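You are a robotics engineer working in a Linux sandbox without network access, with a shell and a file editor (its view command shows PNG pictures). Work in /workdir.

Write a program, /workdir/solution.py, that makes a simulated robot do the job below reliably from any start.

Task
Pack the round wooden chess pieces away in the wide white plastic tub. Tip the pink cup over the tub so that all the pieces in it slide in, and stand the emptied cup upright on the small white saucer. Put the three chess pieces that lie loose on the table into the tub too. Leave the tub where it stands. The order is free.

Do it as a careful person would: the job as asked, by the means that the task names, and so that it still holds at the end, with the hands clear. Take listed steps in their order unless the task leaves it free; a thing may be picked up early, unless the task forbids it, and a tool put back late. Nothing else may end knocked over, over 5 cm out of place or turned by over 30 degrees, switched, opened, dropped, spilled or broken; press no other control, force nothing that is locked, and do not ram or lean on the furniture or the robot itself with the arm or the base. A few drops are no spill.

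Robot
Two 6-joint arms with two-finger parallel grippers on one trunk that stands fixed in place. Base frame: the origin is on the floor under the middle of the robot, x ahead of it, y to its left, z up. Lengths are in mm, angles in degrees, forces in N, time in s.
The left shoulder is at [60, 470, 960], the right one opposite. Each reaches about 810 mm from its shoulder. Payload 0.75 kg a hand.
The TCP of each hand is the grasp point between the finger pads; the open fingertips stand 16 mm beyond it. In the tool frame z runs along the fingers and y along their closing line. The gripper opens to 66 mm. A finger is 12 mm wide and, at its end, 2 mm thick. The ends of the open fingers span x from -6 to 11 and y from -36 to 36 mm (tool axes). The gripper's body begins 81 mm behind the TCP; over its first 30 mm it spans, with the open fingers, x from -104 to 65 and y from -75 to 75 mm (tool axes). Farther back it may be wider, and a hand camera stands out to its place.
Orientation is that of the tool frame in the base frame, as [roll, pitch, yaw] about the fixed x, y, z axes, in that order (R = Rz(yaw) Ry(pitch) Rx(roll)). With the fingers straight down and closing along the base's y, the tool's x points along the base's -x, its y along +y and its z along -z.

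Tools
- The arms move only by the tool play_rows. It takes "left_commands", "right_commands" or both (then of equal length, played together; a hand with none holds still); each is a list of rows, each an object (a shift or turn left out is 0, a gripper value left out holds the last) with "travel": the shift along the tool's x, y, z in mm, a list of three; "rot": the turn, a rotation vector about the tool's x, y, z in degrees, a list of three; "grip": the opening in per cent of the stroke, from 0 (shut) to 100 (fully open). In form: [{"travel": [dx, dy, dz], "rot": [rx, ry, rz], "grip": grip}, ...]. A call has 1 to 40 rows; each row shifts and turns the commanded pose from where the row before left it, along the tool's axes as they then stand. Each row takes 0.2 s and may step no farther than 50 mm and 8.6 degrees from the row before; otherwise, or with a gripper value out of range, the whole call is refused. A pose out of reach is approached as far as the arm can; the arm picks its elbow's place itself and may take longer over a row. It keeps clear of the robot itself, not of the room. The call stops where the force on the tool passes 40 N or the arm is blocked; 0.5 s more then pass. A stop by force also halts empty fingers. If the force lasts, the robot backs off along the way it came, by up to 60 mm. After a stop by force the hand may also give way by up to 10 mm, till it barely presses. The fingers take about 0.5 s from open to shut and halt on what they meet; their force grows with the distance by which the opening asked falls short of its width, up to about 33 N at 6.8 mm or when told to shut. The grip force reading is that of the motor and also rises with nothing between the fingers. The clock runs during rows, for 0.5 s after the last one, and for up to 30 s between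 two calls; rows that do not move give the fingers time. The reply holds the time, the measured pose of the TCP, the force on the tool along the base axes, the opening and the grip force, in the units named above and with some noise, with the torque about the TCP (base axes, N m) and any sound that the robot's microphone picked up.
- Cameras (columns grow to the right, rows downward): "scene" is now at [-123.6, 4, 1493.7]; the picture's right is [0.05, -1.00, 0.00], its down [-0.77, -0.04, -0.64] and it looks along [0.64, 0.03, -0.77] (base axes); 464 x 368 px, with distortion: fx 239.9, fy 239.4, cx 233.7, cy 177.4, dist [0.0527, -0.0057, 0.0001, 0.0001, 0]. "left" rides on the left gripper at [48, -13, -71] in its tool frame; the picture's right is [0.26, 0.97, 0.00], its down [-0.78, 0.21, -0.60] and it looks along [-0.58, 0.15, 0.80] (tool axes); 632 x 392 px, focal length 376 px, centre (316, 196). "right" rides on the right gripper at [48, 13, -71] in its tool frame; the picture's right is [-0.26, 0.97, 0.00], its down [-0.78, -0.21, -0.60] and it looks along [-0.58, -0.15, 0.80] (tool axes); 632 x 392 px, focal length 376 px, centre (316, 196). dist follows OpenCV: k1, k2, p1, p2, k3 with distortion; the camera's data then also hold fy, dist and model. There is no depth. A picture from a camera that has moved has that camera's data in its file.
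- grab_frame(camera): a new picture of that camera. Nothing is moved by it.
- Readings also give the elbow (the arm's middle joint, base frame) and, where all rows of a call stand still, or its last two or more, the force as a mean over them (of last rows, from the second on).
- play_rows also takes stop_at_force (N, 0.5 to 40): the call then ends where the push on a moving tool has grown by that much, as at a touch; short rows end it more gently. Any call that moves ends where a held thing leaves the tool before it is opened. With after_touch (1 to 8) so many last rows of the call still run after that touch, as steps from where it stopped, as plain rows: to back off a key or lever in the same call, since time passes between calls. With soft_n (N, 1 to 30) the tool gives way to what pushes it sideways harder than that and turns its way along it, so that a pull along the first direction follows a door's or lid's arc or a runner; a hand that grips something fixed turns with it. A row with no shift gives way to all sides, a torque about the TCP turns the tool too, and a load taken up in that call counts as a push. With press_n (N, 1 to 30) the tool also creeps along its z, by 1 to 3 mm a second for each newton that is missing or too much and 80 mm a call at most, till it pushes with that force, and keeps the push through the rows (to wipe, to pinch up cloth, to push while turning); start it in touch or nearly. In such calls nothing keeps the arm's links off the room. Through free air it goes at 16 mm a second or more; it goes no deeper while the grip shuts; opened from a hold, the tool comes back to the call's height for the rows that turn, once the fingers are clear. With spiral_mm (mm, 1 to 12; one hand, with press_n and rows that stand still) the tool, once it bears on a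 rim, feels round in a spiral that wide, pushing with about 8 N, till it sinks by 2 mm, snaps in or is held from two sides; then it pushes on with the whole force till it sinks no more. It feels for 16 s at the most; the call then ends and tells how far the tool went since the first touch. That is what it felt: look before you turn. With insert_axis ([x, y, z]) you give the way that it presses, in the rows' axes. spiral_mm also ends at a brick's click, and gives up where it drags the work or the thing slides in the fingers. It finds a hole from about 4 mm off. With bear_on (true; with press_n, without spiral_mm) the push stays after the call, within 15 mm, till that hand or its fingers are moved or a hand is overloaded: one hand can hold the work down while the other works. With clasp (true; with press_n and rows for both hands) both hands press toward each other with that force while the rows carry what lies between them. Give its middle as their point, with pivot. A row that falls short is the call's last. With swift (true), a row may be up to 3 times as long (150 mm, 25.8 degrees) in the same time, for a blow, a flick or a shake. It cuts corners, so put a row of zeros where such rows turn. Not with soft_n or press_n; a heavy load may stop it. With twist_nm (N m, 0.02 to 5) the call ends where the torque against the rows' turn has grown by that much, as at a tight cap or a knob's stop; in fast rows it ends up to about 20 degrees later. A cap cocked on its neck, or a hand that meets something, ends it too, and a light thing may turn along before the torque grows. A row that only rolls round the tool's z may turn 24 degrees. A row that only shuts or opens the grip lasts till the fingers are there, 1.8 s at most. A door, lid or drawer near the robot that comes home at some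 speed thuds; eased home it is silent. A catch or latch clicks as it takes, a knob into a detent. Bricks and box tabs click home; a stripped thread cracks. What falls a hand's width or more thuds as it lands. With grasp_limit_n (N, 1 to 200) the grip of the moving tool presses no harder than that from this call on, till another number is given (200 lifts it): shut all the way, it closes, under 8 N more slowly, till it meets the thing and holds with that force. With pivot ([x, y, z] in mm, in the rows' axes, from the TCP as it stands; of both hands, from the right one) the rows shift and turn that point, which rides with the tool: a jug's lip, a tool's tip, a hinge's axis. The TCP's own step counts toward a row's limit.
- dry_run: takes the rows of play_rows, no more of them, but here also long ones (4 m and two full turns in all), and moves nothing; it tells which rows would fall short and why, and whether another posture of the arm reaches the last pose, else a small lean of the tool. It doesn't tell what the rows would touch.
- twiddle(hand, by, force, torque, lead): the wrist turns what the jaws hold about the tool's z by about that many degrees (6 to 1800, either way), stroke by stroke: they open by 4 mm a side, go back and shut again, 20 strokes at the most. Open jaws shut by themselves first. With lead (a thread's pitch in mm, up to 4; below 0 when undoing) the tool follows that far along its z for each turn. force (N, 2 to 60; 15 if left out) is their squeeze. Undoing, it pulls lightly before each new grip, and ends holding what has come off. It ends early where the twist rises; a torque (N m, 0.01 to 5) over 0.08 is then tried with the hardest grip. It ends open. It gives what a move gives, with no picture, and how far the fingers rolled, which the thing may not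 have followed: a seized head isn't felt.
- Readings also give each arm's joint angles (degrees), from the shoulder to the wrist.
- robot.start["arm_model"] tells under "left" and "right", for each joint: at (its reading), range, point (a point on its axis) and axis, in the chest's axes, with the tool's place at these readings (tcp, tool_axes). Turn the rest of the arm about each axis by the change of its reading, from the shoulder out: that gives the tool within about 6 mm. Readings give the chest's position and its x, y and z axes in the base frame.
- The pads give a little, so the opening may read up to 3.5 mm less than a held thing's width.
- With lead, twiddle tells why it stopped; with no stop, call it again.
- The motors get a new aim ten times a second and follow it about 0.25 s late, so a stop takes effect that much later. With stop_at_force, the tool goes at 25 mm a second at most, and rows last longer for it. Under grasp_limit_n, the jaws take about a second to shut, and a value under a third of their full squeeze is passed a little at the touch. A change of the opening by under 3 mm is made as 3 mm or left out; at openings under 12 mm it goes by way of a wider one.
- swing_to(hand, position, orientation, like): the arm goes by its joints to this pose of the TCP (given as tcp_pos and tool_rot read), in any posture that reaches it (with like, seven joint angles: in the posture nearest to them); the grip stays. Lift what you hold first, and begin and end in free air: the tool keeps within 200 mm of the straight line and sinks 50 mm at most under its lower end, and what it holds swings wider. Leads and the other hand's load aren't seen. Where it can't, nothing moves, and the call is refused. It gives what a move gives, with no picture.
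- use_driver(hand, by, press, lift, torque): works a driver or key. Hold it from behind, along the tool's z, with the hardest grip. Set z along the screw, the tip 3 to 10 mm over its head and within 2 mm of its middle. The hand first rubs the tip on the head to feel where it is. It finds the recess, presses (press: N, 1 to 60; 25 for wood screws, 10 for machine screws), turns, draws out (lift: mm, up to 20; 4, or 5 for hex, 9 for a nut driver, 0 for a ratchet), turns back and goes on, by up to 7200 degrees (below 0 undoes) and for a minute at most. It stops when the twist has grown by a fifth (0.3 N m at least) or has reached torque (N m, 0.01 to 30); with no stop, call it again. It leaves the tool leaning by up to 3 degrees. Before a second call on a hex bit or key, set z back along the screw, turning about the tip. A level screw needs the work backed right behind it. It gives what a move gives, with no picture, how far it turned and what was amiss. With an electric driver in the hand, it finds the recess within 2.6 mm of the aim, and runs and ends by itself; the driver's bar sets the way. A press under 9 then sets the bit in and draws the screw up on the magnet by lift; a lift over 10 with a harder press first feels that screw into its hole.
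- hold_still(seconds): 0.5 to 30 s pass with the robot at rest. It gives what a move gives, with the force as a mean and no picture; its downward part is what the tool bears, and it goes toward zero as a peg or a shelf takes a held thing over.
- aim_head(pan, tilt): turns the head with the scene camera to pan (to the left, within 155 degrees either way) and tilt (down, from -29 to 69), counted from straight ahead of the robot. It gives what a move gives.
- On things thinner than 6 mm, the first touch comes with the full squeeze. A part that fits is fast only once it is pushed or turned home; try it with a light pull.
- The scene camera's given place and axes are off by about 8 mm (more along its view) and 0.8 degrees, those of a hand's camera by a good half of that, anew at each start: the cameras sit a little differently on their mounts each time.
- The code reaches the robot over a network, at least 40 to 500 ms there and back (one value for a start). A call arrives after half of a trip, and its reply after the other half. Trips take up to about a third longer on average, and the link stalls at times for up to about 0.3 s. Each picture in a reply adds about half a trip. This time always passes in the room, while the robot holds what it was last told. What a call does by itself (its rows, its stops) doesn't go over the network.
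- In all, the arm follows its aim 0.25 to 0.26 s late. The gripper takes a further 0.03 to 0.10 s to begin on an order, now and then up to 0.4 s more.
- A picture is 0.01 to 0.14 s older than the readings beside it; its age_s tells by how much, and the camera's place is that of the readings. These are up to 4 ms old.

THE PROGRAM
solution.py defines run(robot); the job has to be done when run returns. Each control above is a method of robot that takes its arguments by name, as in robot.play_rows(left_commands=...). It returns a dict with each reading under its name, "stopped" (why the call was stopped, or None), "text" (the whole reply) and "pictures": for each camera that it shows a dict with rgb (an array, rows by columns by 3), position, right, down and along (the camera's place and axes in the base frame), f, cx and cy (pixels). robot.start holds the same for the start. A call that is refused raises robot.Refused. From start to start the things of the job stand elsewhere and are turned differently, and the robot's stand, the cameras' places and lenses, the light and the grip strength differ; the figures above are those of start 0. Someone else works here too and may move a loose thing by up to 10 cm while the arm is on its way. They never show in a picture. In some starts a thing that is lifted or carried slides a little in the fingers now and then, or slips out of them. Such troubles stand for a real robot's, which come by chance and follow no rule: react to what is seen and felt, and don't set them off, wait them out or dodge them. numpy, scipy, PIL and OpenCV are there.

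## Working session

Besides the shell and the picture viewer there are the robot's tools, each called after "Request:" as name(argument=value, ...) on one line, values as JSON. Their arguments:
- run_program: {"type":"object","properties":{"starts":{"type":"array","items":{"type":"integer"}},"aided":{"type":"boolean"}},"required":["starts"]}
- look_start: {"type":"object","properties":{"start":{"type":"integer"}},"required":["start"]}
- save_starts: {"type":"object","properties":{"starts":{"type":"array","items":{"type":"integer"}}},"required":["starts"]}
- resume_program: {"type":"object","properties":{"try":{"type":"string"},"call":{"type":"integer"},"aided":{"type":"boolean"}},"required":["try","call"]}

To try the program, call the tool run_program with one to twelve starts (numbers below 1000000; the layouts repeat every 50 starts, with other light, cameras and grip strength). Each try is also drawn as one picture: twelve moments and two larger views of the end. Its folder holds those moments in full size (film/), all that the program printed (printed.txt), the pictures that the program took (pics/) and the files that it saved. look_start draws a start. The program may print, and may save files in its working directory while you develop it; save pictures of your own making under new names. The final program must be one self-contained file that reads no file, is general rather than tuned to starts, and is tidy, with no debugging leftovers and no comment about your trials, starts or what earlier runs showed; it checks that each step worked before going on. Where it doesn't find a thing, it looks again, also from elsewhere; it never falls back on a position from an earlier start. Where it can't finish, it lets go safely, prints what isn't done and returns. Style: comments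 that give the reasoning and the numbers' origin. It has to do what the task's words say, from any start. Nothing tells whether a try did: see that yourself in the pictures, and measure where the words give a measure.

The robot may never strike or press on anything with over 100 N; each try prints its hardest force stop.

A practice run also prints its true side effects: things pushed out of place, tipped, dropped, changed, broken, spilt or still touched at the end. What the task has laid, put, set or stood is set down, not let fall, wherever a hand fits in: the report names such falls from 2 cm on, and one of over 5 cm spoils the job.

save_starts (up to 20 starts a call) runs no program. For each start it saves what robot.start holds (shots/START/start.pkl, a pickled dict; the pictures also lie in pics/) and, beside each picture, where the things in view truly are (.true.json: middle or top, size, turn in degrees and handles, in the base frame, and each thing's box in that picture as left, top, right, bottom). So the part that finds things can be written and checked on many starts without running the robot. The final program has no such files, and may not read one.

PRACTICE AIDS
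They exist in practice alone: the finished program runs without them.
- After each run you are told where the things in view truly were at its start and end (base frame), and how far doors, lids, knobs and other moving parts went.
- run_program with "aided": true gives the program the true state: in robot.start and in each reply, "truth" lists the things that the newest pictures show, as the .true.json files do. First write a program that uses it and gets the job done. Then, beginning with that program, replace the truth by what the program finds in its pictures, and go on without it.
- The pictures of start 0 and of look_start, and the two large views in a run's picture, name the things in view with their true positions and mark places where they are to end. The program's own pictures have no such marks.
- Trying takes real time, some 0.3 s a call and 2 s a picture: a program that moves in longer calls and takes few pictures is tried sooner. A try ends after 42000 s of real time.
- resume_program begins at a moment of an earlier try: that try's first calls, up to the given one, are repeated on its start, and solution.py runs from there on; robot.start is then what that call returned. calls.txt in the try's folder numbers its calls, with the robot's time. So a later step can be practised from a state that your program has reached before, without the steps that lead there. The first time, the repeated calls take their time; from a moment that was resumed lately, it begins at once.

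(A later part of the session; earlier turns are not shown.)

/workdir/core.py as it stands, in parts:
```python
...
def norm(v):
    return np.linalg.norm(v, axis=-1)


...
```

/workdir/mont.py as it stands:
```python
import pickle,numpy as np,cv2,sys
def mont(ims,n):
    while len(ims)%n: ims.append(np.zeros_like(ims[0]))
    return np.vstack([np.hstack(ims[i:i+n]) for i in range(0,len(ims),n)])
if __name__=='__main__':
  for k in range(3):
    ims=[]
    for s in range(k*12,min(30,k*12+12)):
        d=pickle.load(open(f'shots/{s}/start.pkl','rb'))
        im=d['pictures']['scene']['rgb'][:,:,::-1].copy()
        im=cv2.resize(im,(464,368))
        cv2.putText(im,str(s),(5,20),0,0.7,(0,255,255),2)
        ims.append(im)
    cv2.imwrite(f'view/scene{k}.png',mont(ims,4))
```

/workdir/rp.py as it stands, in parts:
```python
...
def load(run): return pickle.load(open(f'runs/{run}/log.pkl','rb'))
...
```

```bash
cd /workdir && cat src/c_view.py src/d_world.py
```

```text
# ---------------------------------------------------------------------------------- pictures

class Shape:
    """A round thing's looks, as measured in pictures.

    rings: the (radius, height) pairs that span its outline.
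    level: the height of the point on its axis that counts as its place.
    tint: weights of log red, green and blue that lift it above the cream table in any light.
    contrast: the least step in that tint at its edge.
    warmth, shade: the most by which its log red exceeds its blue, and falls short of the table's.
    clean: the least share of its outline that lies on an edge.
    size_error: the spread of its fitted size; inset: pixels by which blur moves its edge inward.
    """

    def __init__(self, name, rings, level, tint, contrast, warmth, shade, clean, size_error, inset=0):
        self.name, self.level, self.tint, self.contrast = name, level, np.float32(tint), contrast
        self.warmth, self.shade, self.clean = warmth, shade, clean
        self.size_error, self.inset = size_error, inset
        self.radius = max(r for r, _ in rings)
        self.height = max(z for _, z in rings)
        self.points = np.vstack([r * CIRCLE + (z - level) * UP for r, z in rings])


CUP = Shape('cup', [(27.6, 0), (31.9, 50)], level=35, tint=(1, -1.5, 0.5), contrast=0.15,
            warmth=0.78, shade=0.95, clean=0.8, size_error=0.012, inset=0.55)
PIECE = Shape('piece', [(13.3, 0), (15.2, 3), (15.9, 7), (15.2, 11), (13.3, 14)], level=7,
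              tint=(0.75, 0, -1), contrast=0.1, warmth=1.15, shade=0.6, clean=0.78, size_error=0.025)
# Of the tub and the saucer only the rim shows white from all sides.
TUB = Shape('tub', [(112, 55), (112, 60)], level=58, tint=(-1, 0, 1.1), contrast=0.035,
            warmth=0.2, shade=0.3, clean=0.68, size_error=0.015)
SAUCER = Shape('saucer', [(38.5, 18.5), (39.5, 21)], level=21, tint=(-1, 0, 1.1), contrast=0.035,
               warmth=0.25, shade=0.25, clean=0.8, size_error=0.015)
LOG = np.log(np.arange(256, dtype=np.float32) + 12)     # 12 quiets the grain in the dark


def given_pose(picture):
    left, _, right = np.linalg.svd(np.array([picture[k] for k in ('right', 'down', 'along')]).T)
    return np.array(picture['position'], float), left @ right


def sample(image, pixels):
    return cv2.remap(image, np.ascontiguousarray(pixels, np.float32), None, cv2.INTER_LINEAR,
                     borderMode=cv2.BORDER_CONSTANT, borderValue=(np.nan,) * 3)


class Sighting:
    """An outline fitted in one picture."""

    def __init__(self, shape, view, place, lean, spread, seen, good):
        self.shape, self.place, self.lean = shape, place, lean
        self.seen = seen        # the share of the outline that is in view
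        self.good = good        # the share of that which lies on an edge
        self.vector = (place - view.p) @ view.R
        self.size = shape.radius * view.f[0] / norm(self.vector)
        # On top of the fit's own spread: the shape's size, and the arm's play of about 0.15 deg.
        across = np.hypot(0.0026 * norm(self.vector), 0.012 * shape.radius)
        self.spread = (view.R.T @ spread @ view.R + np.eye(3) * across**2
                       + np.outer(self.vector, self.vector) * shape.size_error**2)


class View:
    """A picture with its camera's place p and axes R."""

    def __init__(self, picture):
        self.rgb = picture['rgb']
        self.log = cv2.LUT(self.rgb, LOG)
        self.p, self.R = given_pose(picture)
        self.f = np.array([picture['f'], picture.get('fy', picture['f'])])
        self.centre = np.array([picture['cx'], picture['cy']]) - 0.5
        self.k1, self.k2 = picture.get('dist', (0, 0))[:2]
        self.hidden = np.zeros(self.rgb.shape[:2], np.uint8)
        self.tints = {}

    def pixels(self, vectors):
        u = vectors[..., :2] / np.maximum(vectors[..., 2:], 1e-3)
        if self.k1:
            r2 = np.minimum(u[..., :1]**2 + u[..., 1:]**2, 4)
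            u = u * (1 + r2 * (self.k1 + self.k2 * r2))
        return u * self.f + self.centre

    def project(self, points):
        return self.pixels((points - self.p) @ self.R)

    def hide(self, points, margin=2):
        """Leave out what a convex body covers; only its part before the camera counts."""
        vectors = (points - self.p) @ self.R
        front, back = vectors[vectors[:, 2] >= 10], vectors[vectors[:, 2] < 10][:, None]
        if len(front):
            cuts = front + (back - front) * (front[:, 2:] - 10) / (front[:, 2:] - back[..., 2:])
            outline = self.pixels(np.vstack([front, cuts.reshape(-1, 3)]))
            hull = cv2.convexHull(outline.astype(np.int32))
            cv2.fillConvexPoly(self.hidden, hull, 1)
            cv2.polylines(self.hidden, [hull], True, 1, 2 * margin + 1)
            self.tints = {}

    def tint(self, shape):
        if shape not in self.tints:
            self.tints[shape] = np.where(self.hidden, np.float32(np.nan), self.log @ shape.tint)
        return self.tints[shape]

    def share_in_view(self, shape, place):
        return np.isfinite(sample(self.tint(shape), self.project(shape.points + place)[None])).mean()

    def propose(self, shape, low, high, z):
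        """Places between the corners low and high, at height z, with a disc of the shape's tint."""
        step = 2 + 0.05 * shape.radius
        gap = 6 + 0.11 * shape.radius       # room for the thing's height and a leaning camera
        rim = int((shape.radius + gap) / step) + 2
        nx, ny = (np.subtract(high, low) / step).astype(int) + 1
        x, y = np.meshgrid(low[0] + step * np.arange(-rim, nx + rim),
                           low[1] + step * np.arange(-rim, ny + rim), indexing='ij')
        plane = np.dstack([x, y, np.full_like(x, z)])
        flat = cv2.GaussianBlur(sample(self.tint(shape), self.project(plane)), (3, 3), 0.7)

        def shifted(by):
            i, j = np.round(by[:2] / step).astype(int) + rim
            return flat[i:i + nx, j:j + ny]

        total, seen = np.zeros((2, nx, ny), np.float32)
        for way in CIRCLE[::3]:
            drop = (shifted(way * (shape.radius - gap)) - shifted(way * (shape.radius + gap)))
            drop = np.clip(drop / shape.contrast, -1, 4)
            seen += np.isfinite(drop)
            total += np.nan_to_num(0.9 * np.minimum(drop, 1) + 0.03 * drop)
        score = cv2.blur(total / (0.8 * np.maximum(seen, 8) + 3.2), (3, 3))
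        window = np.ones((int(shape.radius / step) * 2 + 1,) * 2, np.uint8)
        i, j = np.nonzero((score == cv2.dilate(score, window)) & (score > 0.55))
        return plane[i + rim, j + rim][np.argsort(-score[i, j])]

    def fit(self, shape, guess, axes=np.eye(3), lean=2.0):
        """Fit the shape's outline to the edges near a guess; it may lean by about lean degrees."""
        distance = norm(guess - self.p)
        ray = (guess - self.p) / distance
        size = shape.radius * self.f[0] / distance
        prior = np.diag([1 / 60**2] * 3 + [1 / np.radians(lean)**2] * 2)
        prior[:3, :3] += np.outer(ray, ray) / (0.15 * distance)**2
        count = int(np.clip(3 * size, 24, 90))
        every = np.arange(count)
        change = np.zeros(5)        # shift, and lean about the thing's own x and y
        for share in (1, 0.6, 0.3, 0.12, 0, 0):
            reach = max(2, share * size * (0.14 + 5 / shape.radius))
            place = guess + change[:3]
            leaning = axes @ turn(np.degrees([*change[3:], 0]))
            points = shape.points @ leaning.T + place
            if ((points - self.p) @ self.R[:, 2]).min() < 10:
                return None
            # Spread samples evenly along the projected outline.
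            pixels = self.project(points)
            hull = cv2.convexHull(pixels.astype(np.float32), returnPoints=False).ravel()
            ahead = np.roll(hull, -1)
            sides = pixels[ahead] - pixels[hull]
            lengths = norm(sides) + 1e-9
            starts = np.cumsum(lengths) - lengths
            along = every * lengths.sum() / count
            side = np.searchsorted(starts, along, 'right') - 1
            part = ((along - starts[side]) / lengths[side])[:, None]
            points = points[hull[side]] * (1 - part) + points[ahead[side]] * part
            pixels = self.project(points)
            outward = sides[side, ::-1] * [1, -1] / lengths[side, None]
            # Seek the steepest drop across it. To pass over lines printed on the thing, each tint
            # is raised to the highest one farther out, and on a piece cut to that of the wood.
            offsets = np.arange(-int(2 * reach) - 4, int(2 * reach) + 5) * 0.5
            profile = sample(self.tint(shape), pixels[:, None] + offsets[:, None] * outward[:, None])
            inner = profile[:, offsets < -1]
            if shape is PIECE and size > 16 and np.isfinite(inner).any():
                profile = np.minimum(profile, np.nanpercentile(inner, 65))
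            profile = np.fmax.accumulate(profile[:, ::-1], 1)[:, ::-1] + 0 * profile
            drop, offsets = profile[:, :-6] - profile[:, 6:], offsets[3:-3]
            middle = len(offsets) // 2
            seen = np.isfinite(drop[:, middle - 3:middle + 4]).all(1)
            drop = cv2.GaussianBlur(np.nan_to_num(drop), (7, 1), 1.2)
            best = (np.sqrt(drop) * (1 - 0.3 * (offsets / offsets[-1])**2)).argmax(1)
            found = seen & (drop[every, best] > 0.35 * shape.contrast)
            found &= (best > 0) & (best < len(offsets) - 1)
            if found.sum() < 8:
                return None
            best = np.clip(best, 1, len(offsets) - 2)
            before, peak, after = (drop[every, best + i] for i in (-1, 0, 1))
            bend = np.minimum(before - 2 * peak + after, -1e-6)
            miss = shape.inset + offsets[best] + np.clip(0.25 * (before - after) / bend, -0.5, 0.5)
            # A robust least-squares step; the samples count as a dozen of half a pixel each.
            slope = np.stack([((self.project(points + 0.1 * axis) - pixels) * outward).sum(1) * 10
                              for axis in np.eye(3)], 1)
            J = np.c_[slope, np.cross(points - place, slope) @ axes[:, :2]]
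            step = np.zeros(5)
            for scale in (reach, reach / 2, reach / 3, reach / 3):
                weight = found / (1 + ((miss - J @ step) / scale)**2) * 48 / count
                H = J.T @ (J * weight[:, None]) + prior
                step = np.linalg.solve(H, J.T @ (weight * miss) - prior @ change)
            change += step
        good = found & (np.abs(miss - J @ step) < 0.8 + 0.015 * size)
        return Sighting(shape, self, guess + change[:3], leaning, np.linalg.inv(H)[:3, :3],
                        seen.mean(), good.sum() / seen.sum())

    def colours_fit(self, sighting):
        """Whether it has its shape's colour and lies on something light, unlike shadow or floor."""
        shape, place = sighting.shape, sighting.place
        wide = 1.3 + 8 / shape.radius + 2 / sighting.size
        inside, around = (sample(self.log, self.project(place + ring)[None])[0] for ring in (
            np.vstack([0.3 * shape.points, 0.7 * shape.points]), wide * shape.radius * CIRCLE))
        if not (np.isfinite(inside).any() and np.isfinite(around).any()):
            return False
        red, _, blue = np.nanmedian(inside, 0)
        table = np.nanpercentile(around[:, 0], 70)
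        return red - blue < shape.warmth and red > table - shape.shade and table > LOG[75]

    def fingertip(self, corners):
        """The pixel of the second of a dark finger's corners (camera axes), or None."""
        outline = self.pixels(corners)
        x, y = outline[1].round().astype(int)
        pattern = np.ones((60, 80), np.float32)
        cv2.fillPoly(pattern, [np.int32((outline - [x - 40, y - 15]) * 16)], 0, shift=4)
        left, top = x - 95, max(y - 70, 0)
        light = np.clip(LOG[self.rgb[top:y + 100, left:x + 95].max(2)], LOG[38], LOG[118])
        _, score, _, (i, j) = cv2.minMaxLoc(cv2.matchTemplate(light, pattern, cv2.TM_CCOEFF_NORMED))
        return outline[1] + [left + i + 40 - x, top + j + 15 - y] if score > 0.92 else None


# ------------------------------------------------------------------------------------- world

TABLE_HEIGHT = 730.0                    # of a folding table; refined from the pictures
TABLE_AREA = (170, -470), (800, 470)    # where things are looked for
DECK_FRONT, DECK_TOP = 175.0, 832.0     # the robot's own deck, as dry_run finds it
DECK = box((-300, DECK_FRONT), (-600, 600), (DECK_TOP - 20, DECK_TOP))
FINGERTIP = np.array([[16.3, 13, -20], [7.4, 0.4, 16.4], [-2.6, 0, 16], [-8, 0, -20]])

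# Where each unknown stands in the fit: joint offsets, camera mounts (shift and turn), the table.
OFFSETS = {'left': slice(0, 6), 'right': slice(6, 12)}
MOUNTS = {'left': slice(12, 18), 'right': slice(18, 24), 'scene': slice(24, 30)}
TABLE = 30


class Thing:
    """A thing that rests on the table. Once it has moved, it counts as a new one."""

    def __init__(self, world, shape, place):
        self.world, self.shape, self.index = world, shape, len(world.x)
        self.misses = 0
        world.x = np.r_[world.x, place[:2]]

    @property
    def foot(self):
        return np.r_[self.world.x[self.index:self.index + 2], self.world.table]

    @property
    def place(self):
        return self.foot + self.shape.level * UP


class Shot:
    """What the fit keeps of a picture."""

    def __init__(self, camera, view, arm):
        self.camera, self.view, self.arm = camera, view, arm
        self.given = view.p, view.R
        self.sightings, self.tips = [], []
        if arm:
            R = view.R @ arm.mount[1].T
            self.read = arm.refine(arm.read, view.p - R @ arm.mount[0], R)


class World:
    """Where the things are and how the arms and cameras truly sit, fitted to all pictures."""

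    def __init__(self, arms):
        self.arms = arms
        self.x = np.zeros(TABLE + 1)
        self.shots, self.things, self.packed = [], [], []
        spread = np.zeros(TABLE + 1)
        spread[MOUNTS['scene']] = 6, 6, 12, 0.7, 0.7, 0.7
        spread[TABLE] = 2
        for name in arms:
            spread[OFFSETS[name]] = 1.3, 0.7, 0.8, 3, 2, 3      # larger toward the wrist
            spread[MOUNTS[name]] = 4, 4, 8, 0.4, 0.4, 0.4
        self.prior = np.diag(spread**-2)
        for name, arm in arms.items():      # together they shift the TCP by only some millimetres
            shift = arm.twists(arm.read)[2] / 3.5
            self.prior[OFFSETS[name], OFFSETS[name]] += shift.T @ shift
        self.spread = np.linalg.inv(self.prior)

    @property
    def table(self):
        return TABLE_HEIGHT + self.x[TABLE]

    def all(self, shape):
        return [thing for thing in self.things if thing.shape is shape]

    def the(self, shape):
        return next(iter(self.all(shape)), None)

    def camera(self, shot):
        """A shot's true camera place and axes, and the arm's twists at that place."""
        (p, R), twists = shot.given, None
        if shot.arm:
            tcp, axes, shift, spin = shot.arm.twists(shot.read + self.x[OFFSETS[shot.camera]])
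            p, R, twists = tcp + axes @ shot.arm.mount[0], axes @ shot.arm.mount[1], (tcp, shift, spin)
        mount = self.x[MOUNTS[shot.camera]]
        return p + R @ mount[:3], R @ turn(mount[3:]), twists

    def predict(self, shot, camera, thing):
        """Where the camera should see a thing, and how that changes with the unknowns."""
        p, R, twists = camera
        vector = (thing.place - p) @ R
        J = np.zeros((3, len(self.x)))
        J[:, MOUNTS[shot.camera]] = np.c_[-np.eye(3), np.radians(cross_matrix(vector))]
        J[:, [thing.index, thing.index + 1, TABLE]] = R.T
        if twists:
            tcp, shift, spin = twists
            J[:, OFFSETS[shot.camera]] = R.T @ (cross_matrix(thing.place - tcp) @ spin - shift)
        return vector, J

    def from_tool(self, arm, points):
        """Points of the tool in the axes of its camera as truly mounted."""
        mount = self.x[MOUNTS[arm.name]]
        return ((points - arm.mount[0]) @ arm.mount[1] - mount[:3]) @ turn(mount[3:])

    def misfits(self, shot):
        """Each measure's miss and Jacobian, in units of its spread."""
        camera = self.camera(shot)
        for thing, vector, whiten in shot.sightings:
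            expected, J = self.predict(shot, camera, thing)
            yield whiten @ (vector - expected), whiten @ J
        for point, ray in shot.tips:
            vector = self.from_tool(shot.arm, point)
            J = np.zeros((3, len(self.x)))
            J[:, MOUNTS[shot.camera]] = np.c_[-np.eye(3), np.radians(cross_matrix(vector))]
            across = np.c_[np.eye(2), -ray] / 0.4       # a fingertip is found to 0.4 mm
            yield -across @ vector, across @ J

    def settle(self):
        """Gauss-Newton steps over all shots; a measure far off the others loses its weight."""
        for doubt in (400, 12, 12):
            H = np.eye(len(self.x)) * 1e-6
            H[:TABLE + 1, :TABLE + 1] = self.prior
            pull = np.zeros(len(self.x))
            pull[:TABLE + 1] = -self.prior @ self.x[:TABLE + 1]
            for shot in self.shots:
                for miss, J in self.misfits(shot):
                    weight = 1 / (1 + miss @ miss / (doubt if shot is self.shots[-1] else 12))
                    H += weight * J.T @ J
                    pull += weight * J.T @ miss
            self.spread = np.linalg.inv(H)
            step = self.spread @ pull
            self.x = self.x + step
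            if np.abs(step).max() < 0.3:
                break
        for name, arm in self.arms.items():
            arm.offset = self.x[OFFSETS[name]]

    def prepare(self, camera, picture):
        """Make a shot of a picture: find the fingertips in it and mask the robot out."""
        arm = self.arms.get(camera)
        view = View(picture)
        shot = Shot(camera, view, arm)
        self.shots.append(shot)
        known_tips = sum(len(other.tips) for other in self.shots if other.camera == camera)
        if arm and arm.width > OPEN - 0.5 and known_tips < 6:
            for side in (-1, 1):
                corners = (FINGERTIP + [0, OPEN / 2, 0]) * [1, side, 1]
                tip = view.fingertip(self.from_tool(arm, corners))
                if tip is not None:
                    shot.tips.append((corners[1], (tip - view.centre) / view.f))
            self.settle()
        view.p, view.R, _ = self.camera(shot)
        view.hide(DECK)
        for other in self.arms.values():
            if other is arm:
                for finger in other.parts(shot.read + arm.offset)[:2]:
                    view.hide(finger, 4)
            else:
                for part in other.parts(other.joints):
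                    view.hide(part)
        return shot

    def sight(self, shot, shape):
        """All clear sightings of the shape standing on the table or in the tub, the best first."""
        view = shot.view
        view.p, view.R, _ = self.camera(shot)
        z = self.table + shape.level
        guesses = [thing.place for thing in self.all(shape)]
        guesses += list(view.propose(shape, *TABLE_AREA, z)[:12 if shape is PIECE else 3])
        sightings = []
        for guess in guesses:
            if any(norm(guess - other.place) < 0.5 * shape.radius for other in sightings):
                continue
            new = view.fit(shape, guess)
            if new and new.seen > 0.45 and new.good > shape.clean and view.colours_fit(new):
                sightings.append(new)
        sightings.sort(key=lambda sighting: -sighting.seen * sighting.good)
        kept = []
        for new in sightings:
            # Its size must be that of a thing on the table, which rules out the room behind it.
            ray = new.place - view.p
            scale = (z - view.p[2]) / min(ray[2], -1e-6)
            new.on_table = view.p + scale * ray
            if (abs(scale - 1) < 0.1 + 1 / new.size + 0.05 * norm(ray[:2]) / -min(ray[2], -1e-6)
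                    and all(norm(new.on_table - other.on_table) > shape.radius for other in kept)):
                kept.append(new)
        return kept

    def mismatch(self, shot, sighting, thing):
        """How far a sighting lies from a known thing, in squared spreads."""
        expected, J = self.predict(shot, self.camera(shot), thing)
        J = J[:, :len(self.spread)]
        miss = sighting.vector - expected
        return miss @ np.linalg.solve(J @ self.spread @ J.T + sighting.spread, miss)

    def record(self, shot, sighting, thing=None):
        if thing is None:
            thing = Thing(self, sighting.shape, sighting.on_table)
            self.things.append(thing)
        thing.misses = 0
        whiten = np.linalg.inv(np.linalg.cholesky(sighting.spread))
        shot.sightings.append((thing, sighting.vector, whiten))

    def see_vessels(self, shot, shapes=(TUB, CUP, SAUCER)):
        """Note the tub, cup and saucer. There is one of each, so one seen elsewhere has moved."""
        for shape in shapes:
            known, sightings = self.the(shape), self.sight(shot, shape)
            sightings = [new for new in sightings if not self.within_other(shot.view, new)]
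            same = [new for new in sightings if known and self.mismatch(shot, new, known) < 30]
            if same:
                self.record(shot, same[0], known)
            elif sightings and not known:
                self.record(shot, sightings[0])
            elif sightings and norm(sightings[0].on_table - known.place) > 0.14 * shape.radius:
                self.things.remove(known)
                self.record(shot, sightings[0])
        self.settle()

    def within_other(self, view, sighting):
        """The tub or cup, if any, against which a smaller thing is seen."""
        for other in self.all(TUB) + self.all(CUP):
            if other.shape.radius > sighting.shape.radius and sighting.shape is not CUP:
                outline = cv2.convexHull(view.project(other.shape.points + other.place).astype(np.float32))
                if cv2.pointPolygonTest(outline, tuple(view.project(sighting.place)), False) > 0:
                    return other
        return None

    def see_pieces(self, shot):
        """Note the loose pieces and those in the tub, and forget those that are plainly gone."""
        view = shot.view
        unseen, shot.packed = self.all(PIECE), []
        for new in self.sight(shot, PIECE):
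            holder = self.within_other(view, new)
            if holder:
                if holder.shape is TUB:
                    shot.packed.append(new.on_table)
                continue
            misfit = {thing: self.mismatch(shot, new, thing) for thing in unseen}
            nearest = min(misfit, key=misfit.get, default=None)
            if nearest and misfit[nearest] < 30:
                unseen.remove(nearest)
                self.record(shot, new, nearest)
            elif new.seen * new.good > 0.6:
                self.things = [thing for thing in self.things
                               if thing not in unseen or norm(thing.place - new.on_table) > 22]
                self.record(shot, new)
        self.settle()
        for vessel in self.all(TUB) + self.all(CUP) + self.all(SAUCER):
            view.hide(np.vstack([vessel.shape.points + vessel.place,
                                 0.55 * vessel.shape.radius * CIRCLE + vessel.foot]))
        for thing in unseen:
            if thing in self.things and view.share_in_view(PIECE, thing.place) == 1:
                thing.misses += 1
                if thing.misses >= 2 or norm(thing.place - view.p) < 200:
                    self.things.remove(thing)
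```

```bash
cd /workdir && cat src/e_plan.py src/f_job.py; cat rp.py
```

```text
# ---------------------------------------------------------------------------------- planning

# Paces, as the most mm and degrees in one row of 0.2 s.
FREE, CARRY, GENTLE = (100, 20), (60, 14), (24, 7)

TUB_FLOOR, TUB_FLOOR_RADIUS = 4.0, 60.0     # the wall flares from there to the rim
HOVER = 45.0            # from this far above its grasp the hand has its last look at a piece
CUP_TILT = 46.0         # any flatter, and the bracket under the hand nears the table
CUP_GRIP_HEIGHT = 30.0  # the tapered cup leaves 2 mm a side to the open fingers here
CUP_SEAT = 12.0         # how high the cup's foot stands in the saucer's bowl
POUR_TILT = 80.0        # half a roll at this tilt tips the cup by 126 degrees


def hand_points(width):
    """Points all over the hand, in tool axes; the first eight are the fingertips' corners."""
    left, right = fingers(width)
    tips, roots = np.vstack([left[:4], right[:4]]), np.vstack([left[4:], right[4:]])
    return np.vstack([tips + share * (roots - tips) for share in np.linspace(0, 1, 5)]
                     + [RAIL, CAMERA, BRACKET, WRIST])


def rows_needed(start, q):
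    """About how many rows a move takes, for comparing plans."""
    return np.abs((q - start) / [12, 10, 12, 18, 18, 22]).max(-1)


class Planner:
    """Chooses among many ways of doing a step the one that is in reach, clear and short."""

    def __init__(self, world):
        self.world = world

    def clearance(self, arm, q, width=OPEN, spare=(), load=(), reach_down=0):
        """The hand's and its load's least distance from the table, the deck and the things.

        The things in spare don't count, and the fingertips may come reach_down mm nearer the table.
        """
        world = self.world
        local = np.vstack([hand_points(width), np.reshape(load, (-1, 3))])
        gaps = []
        for joints in (q - arm.offset, q):      # the robot guards its deck by the read pose
            p, R = arm.pose(joints)
            x, y, z = np.moveaxis(R @ local.T + p[..., None], -2, 0)
            gaps.append(np.maximum(x - DECK_FRONT, z - DECK_TOP))
        z = z - world.table
        gaps.append(z + reach_down * (np.arange(len(local)) < 8))
        standing = [(thing.shape, thing.foot) for thing in world.things if thing not in spare]
        for shape, foot in standing + [(PIECE, foot) for foot in world.packed]:
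            r = np.hypot(x - foot[0], y - foot[1])
            gap = np.maximum(r - shape.radius, z + world.table - foot[2] - shape.height)
            if shape is TUB:
                gap = np.maximum(gap, 0.6 * z - 0.8 * (r - TUB_FLOOR_RADIUS - 2))
            gaps.append(gap)
        return np.min(gaps, (0, -1))

    def choose(self, arm, start, stages, cost, least, **checks):
        """The best of many candidates, each a row of tool poses (stages) to be gone through.

        Gives its cost, its joint angles at each stage and its number, or None if none will do.
        """
        path, q = [], start
        for p, R in stages:
            q = arm.solve(p, R, q)
            path.append(q)
        path = np.stack(path, 1)
        read = path - arm.offset
        spare = np.minimum(read - arm.limits[0], arm.limits[1] - read).min((1, 2))
        bend = np.abs(read[..., 4]).min(1)      # a straight wrist can turn either of two ways
        step = np.abs(np.diff(path, axis=1)).max((1, 2), initial=0)
        cost = cost + rows_needed(start, path[:, 0]) + 0.1 * np.maximum(25 - bend, 0)
        cost += 0.2 * np.maximum(15 - spare, 0)
        numbers = np.flatnonzero((spare > 4) & (bend > 10) & (step < 60))
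        numbers = numbers[np.argsort(cost[numbers])]
        for batch in np.split(numbers, range(80, len(numbers), 80)):
            if len(batch):
                gap = self.clearance(arm, path[batch], **checks).min(1)
                total = np.where(gap > least, cost[batch] + 0.4 * np.maximum(18 - gap, 0), np.inf)
                if np.isfinite(total.min()):
                    best = batch[total.argmin()]
                    return total.min(), path[best], best
        return None

    def raised(self, arm, q, by):
        p, R = arm.pose(q)
        return arm.solve(p + by * UP, R, q) if by else q

    def route(self, arm, start, goal, **checks):
        """Joint angles to pass on the way from start to goal, no higher than it takes to be clear."""
        ends = self.clearance(arm, np.array([start, goal]), **checks)
        shares = np.linspace(0, 1, 15)[:, None]
        need = np.minimum(22, np.minimum(ends[0] - 2 + 150 * shares, ends[1] + 148 - 150 * shares))
        best = None
        for rise, fall in sorted(zip(*grid(*[(0, 45, 90, 150)] * 2)), key=sum):
            a, b = self.raised(arm, start, rise), self.raised(arm, goal, fall)
            ups = self.clearance(arm, np.array([a, b]), **checks)
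            need = np.minimum(22, np.minimum(ups[0] - 2 + 100 * shares, ups[1] + 98 - 100 * shares))
            gap = self.clearance(arm, a + shares * (b - a), **checks)
            path = [a] * bool(rise) + [b] * bool(fall) + [goal]
            if np.all((np.array(path) > arm.limits[0]) & (np.array(path) < arm.limits[1])):
                if np.all(gap >= need[:, 0]) and gap[2:-2].min() > 12:
                    return path
                if best is None or gap[1:-1].min() > best[0]:
                    best = gap[1:-1].min(), path
        return best[1] if best else [goal]

    @staticmethod
    def over_piece(foot, R):
        """Where the TCP grips a piece: its middle between the pads, the fingertips just down."""
        tips = R @ FINGER[:2].T
        p = foot + (0.5 - tips[..., 2, :].min(-1))[..., None] * UP
        along = (p[..., 2] - foot[..., 2] - PIECE.level) / -R[..., 2, 2]
        return p - (along[..., None] * R[..., 2] + 2.5 * R[..., 0]) * [1, 1, 0]

    def pick(self, arm, piece, start, tilts, avoid=()):
        """Hover over a piece and grip it. Gives the plan and the tilt."""
        heading, tilt = grid(np.arange(0, 360, 15), tilts)
        R = aim(heading, tilt)
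        p = self.over_piece(piece.foot, R)
        cost = np.abs(tilt) / 6
        for failed in avoid:
            cost = cost + 8 * (np.sum(R[..., 1] * failed[:, 1], -1)**2)
        plan = self.choose(arm, start, [(p + HOVER * UP, R), (p, R)], cost, 3,
                           spare=[piece], reach_down=30)
        return plan and (*plan[:2], tilt[plan[2]])

    def put(self, arm, start, tilt):
        """Hover over a free spot of the tub's floor and set a piece down that is held at tilt."""
        tub = self.world.the(TUB)
        spots = np.vstack([40 * CIRCLE[::4], 20 * CIRCLE[::8], [0, 0, 0]]) + tub.foot + TUB_FLOOR * UP
        crowding = np.zeros(len(spots))
        for foot in self.world.packed:
            crowding += np.maximum(44 - norm((spots - foot)[:, :2]), 0)
        spot, heading, slant = grid(np.arange(len(spots)), np.arange(0, 360, 30), (0, -12, 12, -24, 24))
        R = aim(heading, tilt + slant)
        p = self.over_piece(spots[spot], R) + (2 + 0.2 * np.abs(slant))[:, None] * UP
        return self.choose(arm, start, [(p + 85 * UP, R), (p, R)],
                           crowding[spot] + np.abs(slant) / 3, 2, width=44, reach_down=30)

    def cup_stages(self, foot, heading, axes=None):
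        """Tool poses beside a standing cup, and round it."""
        R = aim(heading, CUP_TILT, 180) if axes is None else axes
        p = foot + CUP_GRIP_HEIGHT * UP
        back = about(2, heading) @ [-58, 0, 14]
        return [(p + back + 60 * UP, R), (p + back, R), (p + 0 * back, R), (p + 0 * back + 60 * UP, R)]

    def take_cup(self, arm, start):
        cup = self.world.the(CUP)
        heading = np.arange(0, 360, 6.0)
        plan = self.choose(arm, start, self.cup_stages(cup.foot, heading), 0 * heading, 5, spare=[cup])
        return plan and (*plan[:2], heading[plan[2]])

    def pour(self, arm, start, load):
        """Roll the cup over above the tub, with its lip about as low as the tub's rim."""
        tub = self.world.the(TUB)
        heading, way, height, past = grid(np.arange(0, 360, 12), (-1, 1), (100, 115, 135), (20, 0, -20))
        p = tub.foot + (about(2, heading) @ [1, 0, 0]) * past[:, None]
        stages = []
        for share in np.linspace(0, 1, 8):
            R = aim(heading, CUP_TILT + (POUR_TILT - CUP_TILT) * share, 180 + 170 * way * share)
            stages.append((p + (140 + (height - 140) * share**2)[:, None] * UP, R))
        return self.choose(arm, start, stages, height / 8 - past / 12, 10, width=62, load=load,
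                           spare=self.world.all(CUP))

    def stand_cup(self, arm, start, foot, hold):
        """Lower the cup, whose foot and axes in tool axes are hold, onto foot, and back away."""
        heading = np.arange(0, 360, 6.0)
        at, axes = hold
        R = about(2, heading) @ aim(0, np.degrees(np.arccos(-axes[2, 2])), 180)
        p = foot - R @ at
        back = about(2, heading) @ [-58, 0, 14]
        stages = [(p + 50 * UP, R), (p, R), (p + back, R), (p + back + 70 * UP, R)]
        return self.choose(arm, start, stages, 0 * heading, 3,
                           spare=self.world.all(CUP) + self.world.all(SAUCER))

    def look_at(self, arm, start, target):
        """A pose from which the hand's camera has the target above the fingers in its picture."""
        heading, tilt, distance = grid(np.arange(0, 360, 20), (-36, -18, 0, 18), (280, 360))
        R = aim(heading, tilt)
        sight = R @ arm.mount[1] @ unit(np.array([0, -0.2, 1]))
        p = target - distance[:, None] * sight - R @ arm.mount[0]
        return self.choose(arm, start, [(p, R)], 6 * sight[:, 2], 40)

    def rest(self, arm):
        """Out at the arm's own side, clear of the scene camera's view, facing the table."""
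        p = arm.shoulder + [270, -arm.side * 70, 50]
        return arm.solve(p, aim(-arm.side * 70, 0), np.array([0, 0, 90, 0, 90, 0]))


# --------------------------------------------------------------------------------------- job

LOOSE_PIECES = 3
CUP_FORCE = 12


class Stopped(Exception):
    """A move ended before its last row."""


class CannotGoOn(Exception):
    """The rest of a step can't be done."""


class Job:
    def __init__(self, robot):
        self.robot = robot
        self.arms = {name: Arm(name, robot.start) for name in ('left', 'right')}
        self.world = World(self.arms)
        self.plan = Planner(self.world)
        self.put_away = 0
        self.active = None

    def other(self, arm):
        return next(other for other in self.arms.values() if other is not arm)

    def goal(self, arm):
        return arm.queue[-1][2] if arm.queue else arm.joints

    def move(self, arm, q, pace, grip=None):
        start = self.goal(arm)
        p, R = arm.pose(start + np.linspace(0, 1, 7)[:, None] * (q - start))
        swing = max(norm(turn_vector(a.T @ b)) for a, b in zip(R, R[1:]))
        count = int(6 * max(norm(np.diff(p, axis=0)).max() / pace[0], swing / pace[1])) + 1
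        lag = FRICTION * np.clip((q - start) / 0.3, -1, 1) - SAG
        for true in np.linspace(start, q, count + 1)[1:]:
            arm.queue.append((true - arm.offset + lag, grip, true))

    def stay(self, arm, grip=None):
        command = arm.queue[-1][0] if arm.queue else arm.command
        arm.queue.append((command, grip, self.goal(arm)))

    def travel(self, arm, q, pace, grip=None, **checks):
        for via in self.plan.route(arm, self.goal(arm), q, **checks):
            self.move(arm, via, pace, grip)

    def play(self, arm, **options):
        other = self.other(arm)
        while arm.queue:
            count = min(len(arm.queue), 40)
            rows, swift = {}, False
            for each in (arm, other) if other.queue else (arm,):
                while len(each.queue) < count:
                    self.stay(each)
                steps, each.queue = each.queue[:count], each.queue[count:]
                p, R = each.pose(np.array([each.command] + [step[0] for step in steps]))
                rows[each.name + '_commands'] = commands = []
                for i, (each.command, grip, _) in enumerate(steps):
                    shift, spin = R[i].T @ (p[i + 1] - p[i]), turn_vector(R[i].T @ R[i + 1])
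                    swift |= bool(norm(shift) > 49.9 or norm(spin) > 8.55)
                    commands.append({'travel': shift.tolist(), 'rot': spin.tolist()})
                    if grip is not None:
                        commands[-1]['grip'] = grip
            reply = self.robot.play_rows(**rows, **options, **({'swift': True} if swift else {}))
            for each in self.arms.values():
                each.take_reading(reply)
            if reply['stopped'] or any('out of reach' in key for key in reply):
                raise Stopped(reply['text'][:300])

    def use(self, arm):
        if self.active is not arm:
            other = self.other(arm)
            self.travel(other, self.plan.rest(other), FREE)
        self.active = arm

    def look(self, camera):
        shot = self.world.prepare(camera, self.robot.grab_frame(camera=camera)['pictures'][camera])
        self.world.see_vessels(shot)
        self.world.see_pieces(shot)
        return shot

    def survey(self):
        world = self.world
        shots = [world.prepare(name, self.robot.start['pictures'][name]) for name in ('scene', 'left', 'right')]
        for shot in shots:
            world.see_vessels(shot)
        for shot in shots:
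            world.see_pieces(shot)
        if len(world.things) < 6:
            for arm in self.arms.values():
                self.travel(arm, self.plan.rest(arm), FREE)
            self.play(max(self.arms.values(), key=lambda arm: len(arm.queue)))
            for camera in ('scene', 'left', 'right'):
                if len(world.things) < 6:
                    self.look(camera)

    def pack_piece(self):
        world = self.world
        options = []
        for piece in world.all(PIECE):
            for arm in self.arms.values():
                plan = self.plan.pick(arm, piece, self.goal(arm), (0, -12, 12, -24, 24, -36, 36))
                if plan and self.plan.put(arm, plan[1][0], plan[2]):
                    options.append((plan[0] + 4 * (arm is not self.active), arm, piece, plan[1], plan[2]))
        _, arm, piece, (hover, grasp), tilt = min(options, key=lambda option: option[0])
        self.use(arm)
        self.travel(arm, hover, FREE, 100)
        self.play(arm)
        shot = self.look(arm.name)
        if piece not in world.things:
            return
        R = arm.pose(grasp)[1]
        p = self.plan.over_piece(piece.foot, R)
        self.move(arm, arm.solve(p + 18 * UP, R, grasp), (40, 8))
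        self.move(arm, arm.solve(p, R, grasp), GENTLE)
        self.stay(arm)
        self.stay(arm, 0)
        self.play(arm)
        print('piece', arm.name, piece.foot.round(), tilt, arm.pose(arm.joints)[0] - p, arm.width)
        world.things.remove(piece)
        if arm.width < 22:
            self.stay(arm, 100)
            self.move(arm, self.plan.raised(arm, arm.joints, 100), CARRY)
            return
        _, (above, down), _ = self.plan.put(arm, arm.joints, tilt)
        self.move(arm, self.plan.raised(arm, arm.joints, 45), CARRY)
        self.travel(arm, above, CARRY, width=44)
        self.play(arm)
        self.look(arm.name)
        _, (above, down), _ = self.plan.put(arm, arm.joints, tilt)
        self.move(arm, self.plan.raised(arm, down, 22), CARRY)
        self.move(arm, down, GENTLE)
        self.stay(arm)
        self.stay(arm, 66)
        self.move(arm, above, CARRY)
        p, R = arm.pose(down)
        world.packed.append(np.r_[(p + 9 * R[:, 2])[:2], world.table + TUB_FLOOR])
        self.put_away += 1

    def empty_cup(self):
        world, plan = self.world, self.plan
        nominal = aim(0, CUP_TILT, 180)
        hold = nominal.T @ (-CUP_GRIP_HEIGHT * UP), nominal.T
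        load = (CUP.points[::4] + CUP.level * UP) @ hold[1].T + hold[0]
        options = []
        for arm in self.arms.values():
            take = plan.take_cup(arm, self.goal(arm))
            pour = take and plan.pour(arm, take[1][-1], load)
            stand = pour and plan.stand_cup(arm, pour[1][-1], world.the(SAUCER).foot + CUP_SEAT * UP, hold)
            if stand:
                options.append((take[0] + pour[0] + stand[0], arm, take))
        _, arm, (_, path, heading) = min(options, key=lambda option: option[0])
        self.use(arm)
        self.travel(arm, path[0], FREE, 100)
        self.play(arm)
        self.look(arm.name)
        cup = world.the(CUP)
        self.move(arm, arm.solve(*plan.cup_stages(cup.foot, heading)[1], path[1]), CARRY)
        self.play(arm)
        self.look(arm.name)
        cup = world.the(CUP)
        p, R = plan.cup_stages(cup.foot, heading)[2]
        self.move(arm, arm.solve(p, R, path[2]), GENTLE)
        self.play(arm)
        print('at cup', arm.name, heading, (arm.pose(arm.joints)[0] - p) @ about(2, heading))
        self.look(arm.name)
        self.stay(arm, 0)
        self.play(arm, grasp_limit_n=CUP_FORCE)
        print('width', arm.width)
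        self.robot.grab_frame(camera=arm.name)
        world.things.remove(world.the(CUP))
        self.move(arm, plan.raised(arm, arm.joints, 60), CARRY)
        _, path, _ = plan.pour(arm, self.goal(arm), load)
        self.travel(arm, path[0], CARRY, load=load)
        self.play(arm)
        self.robot.grab_frame(camera=arm.name)
        self.robot.grab_frame(camera='scene')
        for q in path[1:]:
            self.move(arm, q, (60, 15))
        self.stay(arm)
        self.play(arm)
        for camera in (arm.name, 'scene', self.other(arm).name):
            self.robot.grab_frame(camera=camera)
        _, path, _ = plan.stand_cup(arm, arm.joints, world.the(SAUCER).foot + CUP_SEAT * UP, hold)
        self.travel(arm, path[0], (70, 20), load=load)
        self.play(arm)
        for camera in (arm.name, 'scene', self.other(arm).name):
            self.robot.grab_frame(camera=camera)
        self.move(arm, path[1], GENTLE)
        self.play(arm)
        print('at saucer', arm.pose(arm.joints)[0] - arm.pose(path[1])[0])
        self.robot.grab_frame(camera=arm.name)
        self.stay(arm, 100)
        self.move(arm, path[2], GENTLE)
        self.move(arm, path[3], CARRY)
        self.play(arm)
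        self.look(arm.name)
        self.travel(arm, plan.rest(arm), FREE)
        self.play(arm)
        self.look('scene')


def run(robot):
    job = Job(robot)
    job.survey()
    for _ in range(6):
        if job.world.all(PIECE):
            job.pack_piece()
    job.empty_cup()
import pickle,sys,glob,numpy as np,cv2
exec(open('core.py').read())
np.set_printoptions(suppress=True,precision=1,linewidth=170)
def load(run): return pickle.load(open(f'runs/{run}/log.pkl','rb'))
class End(Exception): pass
class Fake:
    class Refused(Exception): pass
    def __init__(s,L): s.L=L; s.i=0; s.start=L[0][2]
    def __getattr__(s,name):
        def call(**k):
            s.i+=1
            if s.i>=len(s.L) or s.L[s.i][0]!=name: raise End(s.i)
            return s.L[s.i][2]
        return call
def runs(pat): return [f.split('/')[1] for f in sorted(glob.glob(f'runs/{pat}_start*/log.pkl'),key=lambda s:(s.split('_')[0],int(s.split('start')[1].split('/')[0])))]
```

```bash
cd /workdir && cat ev8.py ev9.py moves.py show.py; ls runs; cat runs/009_start1/printed.txt
```

```text
exec(open('rp.py').read())
import io,contextlib,importlib.util
np.set_printoptions(precision=1)
def worlds(pat):
  for run_ in runs(pat):
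    L=load(run_); st=L[0][2]; arms={h:Arm(h,st) for h in ('left','right')}; W=World(arms)
    shots=[W.prepare(c,st['pictures'][c]) for c in ('scene','left','right')]
    for sh in shots: W.see_vessels(sh)
    for sh in shots: W.see_pieces(sh)
    for i,(n,k,o) in enumerate(L[1:],1):
        if 'left_tcp_pos' in o:
            for a in arms.values(): a.take_reading(o)
        if n=='grab_frame':
            c=k['camera']; sh=W.prepare(c,o['pictures'][c]); yield run_,i,W,sh,{t['name']:t for t in o['truth']}
            if not any(50<a.width<62 for a in arms.values()): W.see_vessels(sh); W.see_pieces(sh)
if __name__=='__main__':
  D=[]
  for run_,i,W,sh,T in worlds('009'):
    a=sh.arm; cup=T.get('plastic cup')
    if a and cup:
        v=sh.view; p,R=a.pose(sh.read+a.offset)
        if 50<a.width<62 and cup['tilt']<30: D.append(('held',run_,i,v.rgb,v.p,v.R,v.f,v.centre,v.k1,v.k2,v.hidden.copy(),p,R,cup))
        elif a.width>64 and 765<cup['centre'][2]<771 and norm(p-cup['centre'])<150: D.append(('stood',run_,i,v.rgb,v.p,v.R,v.f,v.centre,v.k1,v.k2,v.hidden.copy(),p,R,cup))
  pickle.dump(D,open('cups.pkl','wb')); print(len(D))
exec(open('rp.py').read())
D=pickle.load(open('cups.pkl','rb'))
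def mk(d):
    v=View.__new__(View); v.rgb,v.p,v.R,v.f,v.centre,v.k1,v.k2,v.hidden=d[3:11]; v.log=cv2.LUT(v.rgb,LOG); v.tints={}; return v
RIM=Shape('rim',[(31.7,50)],50,(1,-1.5,.5),.15,1,1,.6,.01)
np.set_printoptions(precision=2)
for d in D:
    v=mk(d); p,R,cup=d[11:]
    if d[0]=='held':
        v.hidden=v.hidden*0
        r=v.fit(RIM,p+20*UP)
        pts=r.place+np.vstack([k*31.7*CIRCLE for k in np.sqrt(np.linspace(.01,.8,20))])
        c=sample(v.log,v.project(pts)[None])[0]; g=c[:,1]-c[:,2]
        print(d[1][4:],d[2],'G-B pct',np.nanpercentile(g,[50,90,95,97,99]))
    else:
        out=''
        for ax in [np.eye(3)]+[about(2,h)@about(1,20) for h in range(0,360,90)]:
            r=v.fit(CUP,np.array(cup['centre'])+10*UP,ax,lean=15)
            out+=' | '+(r and '%.1f g%.2f'%(np.degrees(np.arccos(r.lean[2,2])),r.good) or '-')
        print('   stood',d[1],'true',cup['tilt'],out)
import pickle,sys,numpy as np
np.set_printoptions(suppress=True,precision=1,linewidth=170)
def load(run): return pickle.load(open(f'runs/{run}/log.pkl','rb'))
short=lambda n:n.replace(' chess piece','').replace('plastic ','').replace('coconut ','').replace('dipping ','')
for run in sys.argv[1:]:
    L=load(run); last={}; print('==',run)
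    for i,(n,k,o) in enumerate(L):
        ch=[]
        for t in o.get('truth',[]):
            c=np.array(t['centre']); nm=short(t['name'])
            if nm in last and np.linalg.norm(c-last[nm])>1.9: ch.append('%s %s%s'%(nm,c.astype(int),' tilt%d'%t['tilt'] if t.get('tilt') else ''))
            if nm not in last or np.linalg.norm(c-last[nm])>1.9: last[nm]=c
        if n=='grab_frame': d=k['camera']
        elif n=='start': d=''
        else: d='%s t%.1f L%s w%.0f R%s w%.0f %s'%({a[0]:len(b) for a,b in k.items() if 'commands' in a},o['clock'],np.array(o['left_tcp_pos']).astype(int),o['left_gripper_width'],np.array(o['right_tcp_pos']).astype(int),o['right_gripper_width'],o['stopped'] or '')
        print(i,n[:4],d,'|',' ; '.join(ch), {k_:v for k_,v in o.items() if 'sound' in k_ or 'heard' in k_} or '')
import pickle,sys,numpy as np,cv2
from mont import mont
def load(run): return pickle.load(open(f'runs/{run}/log.pkl','rb'))
if __name__=='__main__':
    L=load(sys.argv[1]); a,b=int(sys.argv[2]),int(sys.argv[3]); n=int(sys.argv[4]) if len(sys.argv)>4 else 3
    sc=float(sys.argv[5]) if len(sys.argv)>5 else 1
    ims=[]
    for i,(nm,k,o) in enumerate(L):
        if nm=='grab_frame' and a<=i<=b:
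            for c,p in o['pictures'].items():
                im=cv2.resize(p['rgb'][:,:,::-1].copy(),(int(632*sc),int(392*sc)),interpolation=cv2.INTER_AREA); cv2.putText(im,f'{i}{c}',(5,20),0,0.6,(0,255,255),2); ims.append(im)
    cv2.imwrite('view/m.png',mont(ims,n))
003_start0
004_start0
004_start3
004_start8
005_start1
005_start10
005_start12
005_start20
005_start23
005_start3
005_start7
005_start8
006_start0
006_start1
006_start2
006_start3
007_start0
008_start0
009_start1
009_start10
009_start11
009_start12
009_start13
009_start15
009_start16
009_start3
009_start4
009_start5
009_start7
009_start8
010_start12
011_start0
011_start12
011_start71
piece left [ 269. -113.  728.] -12 [ 0.4 -5.   3.5] 30.0
piece right [ 553. -296.  729.] 0 [ 3.2  4.6 -0.3] 0.0
at cup left 6.0 [-0.6 -2.9  4.3]
width 58.2
at saucer [ 1.5 -0.7  4.5]
Traceback (most recent call last):
  File "solution.py", line 1066, in run
    try: _run(t)
         ~~~~^^^
  File "solution.py", line 1051, in run
    job.empty_cup()
    ~~~~~~~~~~~~~^^
  File "solution.py", line 1041, in empty_cup
    self.play(arm)
    ~~~~~~~~~^^^^^
  File "solution.py", line 910, in play
    raise Stopped(reply['text'][:300])
<run_path>.Stopped: clock: 43.5
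left_tcp_pos: [571.9, 166.5, 1069.3]
left_tool_rot: [124.8, -54.5, 29.1]
left_wrist_force: [15.4, -11.2, -5.3]
left_moment: [-0.24, -0.13, -0.25]
left_gripper_width: 65.9
left_finger_force: 0.0
left_joint angles: [30.3, 12.9, 0.0, 97.3, -46.7, -1.4, -103.3]
left_elbow: [167.9, 407.2, 123
```

View /workdir/start0/pics/000_scene.png

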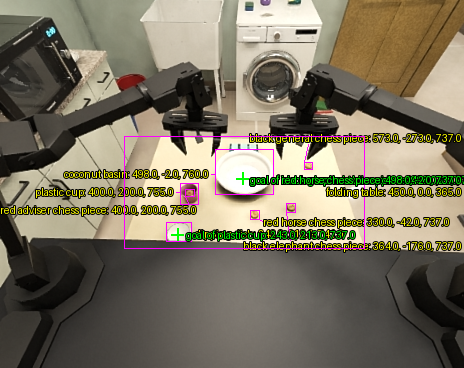

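```bash
cd /workdir && cat plantest.py; python3 - <<'E'
import json,glob,numpy as np
for k in range(30):
    T={}
    for f in glob.glob(f'shots/{k}/pics/*.true.json'):
        d=json.load(open(f))
        L=d if isinstance(d,list) else d.get('things',d)
        for t in L: T[t['name']]=t
    s=''
    cup=np.array(T['plastic cup']['centre']) if 'plastic cup' in T else None
    for n,t in T.items():
        c=np.array(t['centre'])
        if 'table' in n or 'tablet' in n: continue
        if 'chess' in n and cup is not None and np.linalg.norm((c-cup)[:2])<25: continue
        s+=' %s(%d,%d)'%({'coconut basin':'TUB','plastic cup':'CUP'}.get(n,'p' if 'chess' in n else n[:6]),c[0],c[1])
    print(k,s)
E
```

```text
exec(open('ev3.py').read().split('if __name__=="__main__"')[0]); exec(compile(open('src/e_plan.py').read(),'plan','exec'))
nominal = aim(0, CUP_TILT, 180); hold = nominal.T @ (-CUP_GRIP_HEIGHT * UP), nominal.T
load_ = (CUP.points[::4] + CUP.level * UP) @ hold[1].T + hold[0]
for s in range(30):
    st=pickle.load(open(f'shots/{s}/start.pkl','rb')); T=truth(shot_truth(s)); arms={h:Arm(h,st) for h in ('left','right')}; W=World(arms); P=Planner(W)
    for sh,c in T: W.things.append(Thing(W,sh,c))
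    out=''; t0=time.process_time()
    for pc in W.all(PIECE):
        out+=' |'
        for a in arms.values():
            pl=P.pick(a,pc,P.rest(a),(0,-12,12,-24,24,-36,36))
            if pl: pu=P.put(a,pl[1][0],pl[2]); out+=' %s%.0f t%d/%s'%(a.name[0],pl[0],pl[2],pu and '%.0f'%pu[0])
    W.things=[t for t in W.things if t.shape is not PIECE]; out+=' ||'
    for a in arms.values():
        take=P.take_cup(a,P.rest(a)); pour=take and P.pour(a,take[1][-1],load_); stand=pour and P.stand_cup(a,pour[1][-1],W.the(SAUCER).foot+CUP_SEAT*UP,hold)
        if take: out+=' %s %.0f h%d %s / %s / %s'%(a.name[0],take[0],wrap(take[2]),take[1][2][3:].round(),pour and ('%.0f'%pour[0],pour[1][-1][3:].round().tolist(),int(a.pose(pour[1][-1])[0][2]-730)),stand and ('%.0f'%stand[0],stand[1][1][3:].round().tolist()))
    print(s,out,'%.2f'%(time.process_time()-t0))
0  CUP(400,200) TUB(498,-2) dippin(243,213) p(573,-273) p(364,-176) p(330,-42)
1  CUP(450,150) TUB(562,-16) dippin(233,33) p(567,-307) p(272,-107) p(340,25)
2  CUP(450,250) TUB(542,80) dippin(349,301) p(454,-69) p(272,43) p(355,18)
3  CUP(400,200) TUB(530,0) dippin(258,227) p(431,-204) p(355,5) p(280,-109)
4  CUP(450,250) TUB(546,30) dippin(333,236) p(516,-217) p(306,-77) p(247,55)
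5  CUP(450,150) TUB(580,-50) dippin(303,117) p(585,-215) p(421,-260) p(293,-29)
6  CUP(500,300) TUB(597,99) dippin(305,181) p(418,-151) p(433,-82) p(354,4)
7  CUP(400,200) TUB(493,-21) dippin(277,122) p(502,-329) p(243,-201) p(310,-101)
8  CUP(450,200) TUB(559,15) dippin(243,168) p(396,-276) p(485,-137) p(308,-37)
9  CUP(450,250) TUB(580,50) dippin(251,126) p(371,-207) p(283,-105) p(375,159)
10  CUP(400,200) TUB(503,37) dippin(252,67) p(341,-222) p(236,-198) p(268,-98)
11  CUP(500,200) TUB(580,-2) dippin(297,134) p(487,-212) p(347,-175) p(326,-93)
12  CUP(500,-300) TUB(370,-100) dippin(703,-293) p(416,106) p(502,78) p(569,27)
13  CUP(450,150) TUB(547,-37) dippin(343,152) p(414,-234) p(346,-190) p(246,-3)
14  CUP(500,300) TUB(593,119) dippin(316,179) p(515,-229) p(335,-3) p(398,66)
15  CUP(400,200) TUB(497,6) dippin(246,107) p(377,-210) p(241,-31) p(289,-8)
16  CUP(450,200) TUB(567,-26) dippin(328,174) p(417,-210) p(253,-55) p(406,-104)
17  CUP(400,200) TUB(530,0) dippin(312,38) p(511,-179) p(302,-58) p(222,3)
18  CUP(450,150) TUB(534,-46) dippin(239,67) p(496,-223) p(385,-254) p(362,-16)
19  CUP(450,250) TUB(550,56) dippin(354,247) p(485,-187) p(237,-41) p(395,-77)
20  CUP(400,150) TUB(491,-50) dippin(240,109) p(411,-236) p(278,-85) p(325,-157)
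21  CUP(450,250) TUB(563,39) dippin(252,141) p(521,-231) p(324,-127) p(253,38)
22  CUP(500,300) TUB(603,98) dippin(381,297) p(568,-207) p(326,-65) p(404,89)
23  CUP(450,250) TUB(580,50) dippin(327,91) p(383,-186) p(266,-135) p(443,-75)
24  CUP(450,150) TUB(580,-50) dippin(236,3) p(517,-237) p(251,-196) p(406,-149)
25  CUP(500,200) TUB(593,-12) dippin(321,50) p(582,-202) p(345,-173) p(369,-76)
26  CUP(500,100) TUB(630,-100) dippin(313,21) p(485,-279) p(356,-117) p(486,15)
27  CUP(450,250) TUB(561,-2) dippin(271,238) p(594,-205) p(301,-168) p(355,-3)
28  CUP(400,200) TUB(530,0) dippin(286,54) p(429,-186) p(251,-42) p(366,17)
29  CUP(450,250) TUB(545,48) dippin(335,228) p(469,-193) p(274,-27) p(332,-61)
```

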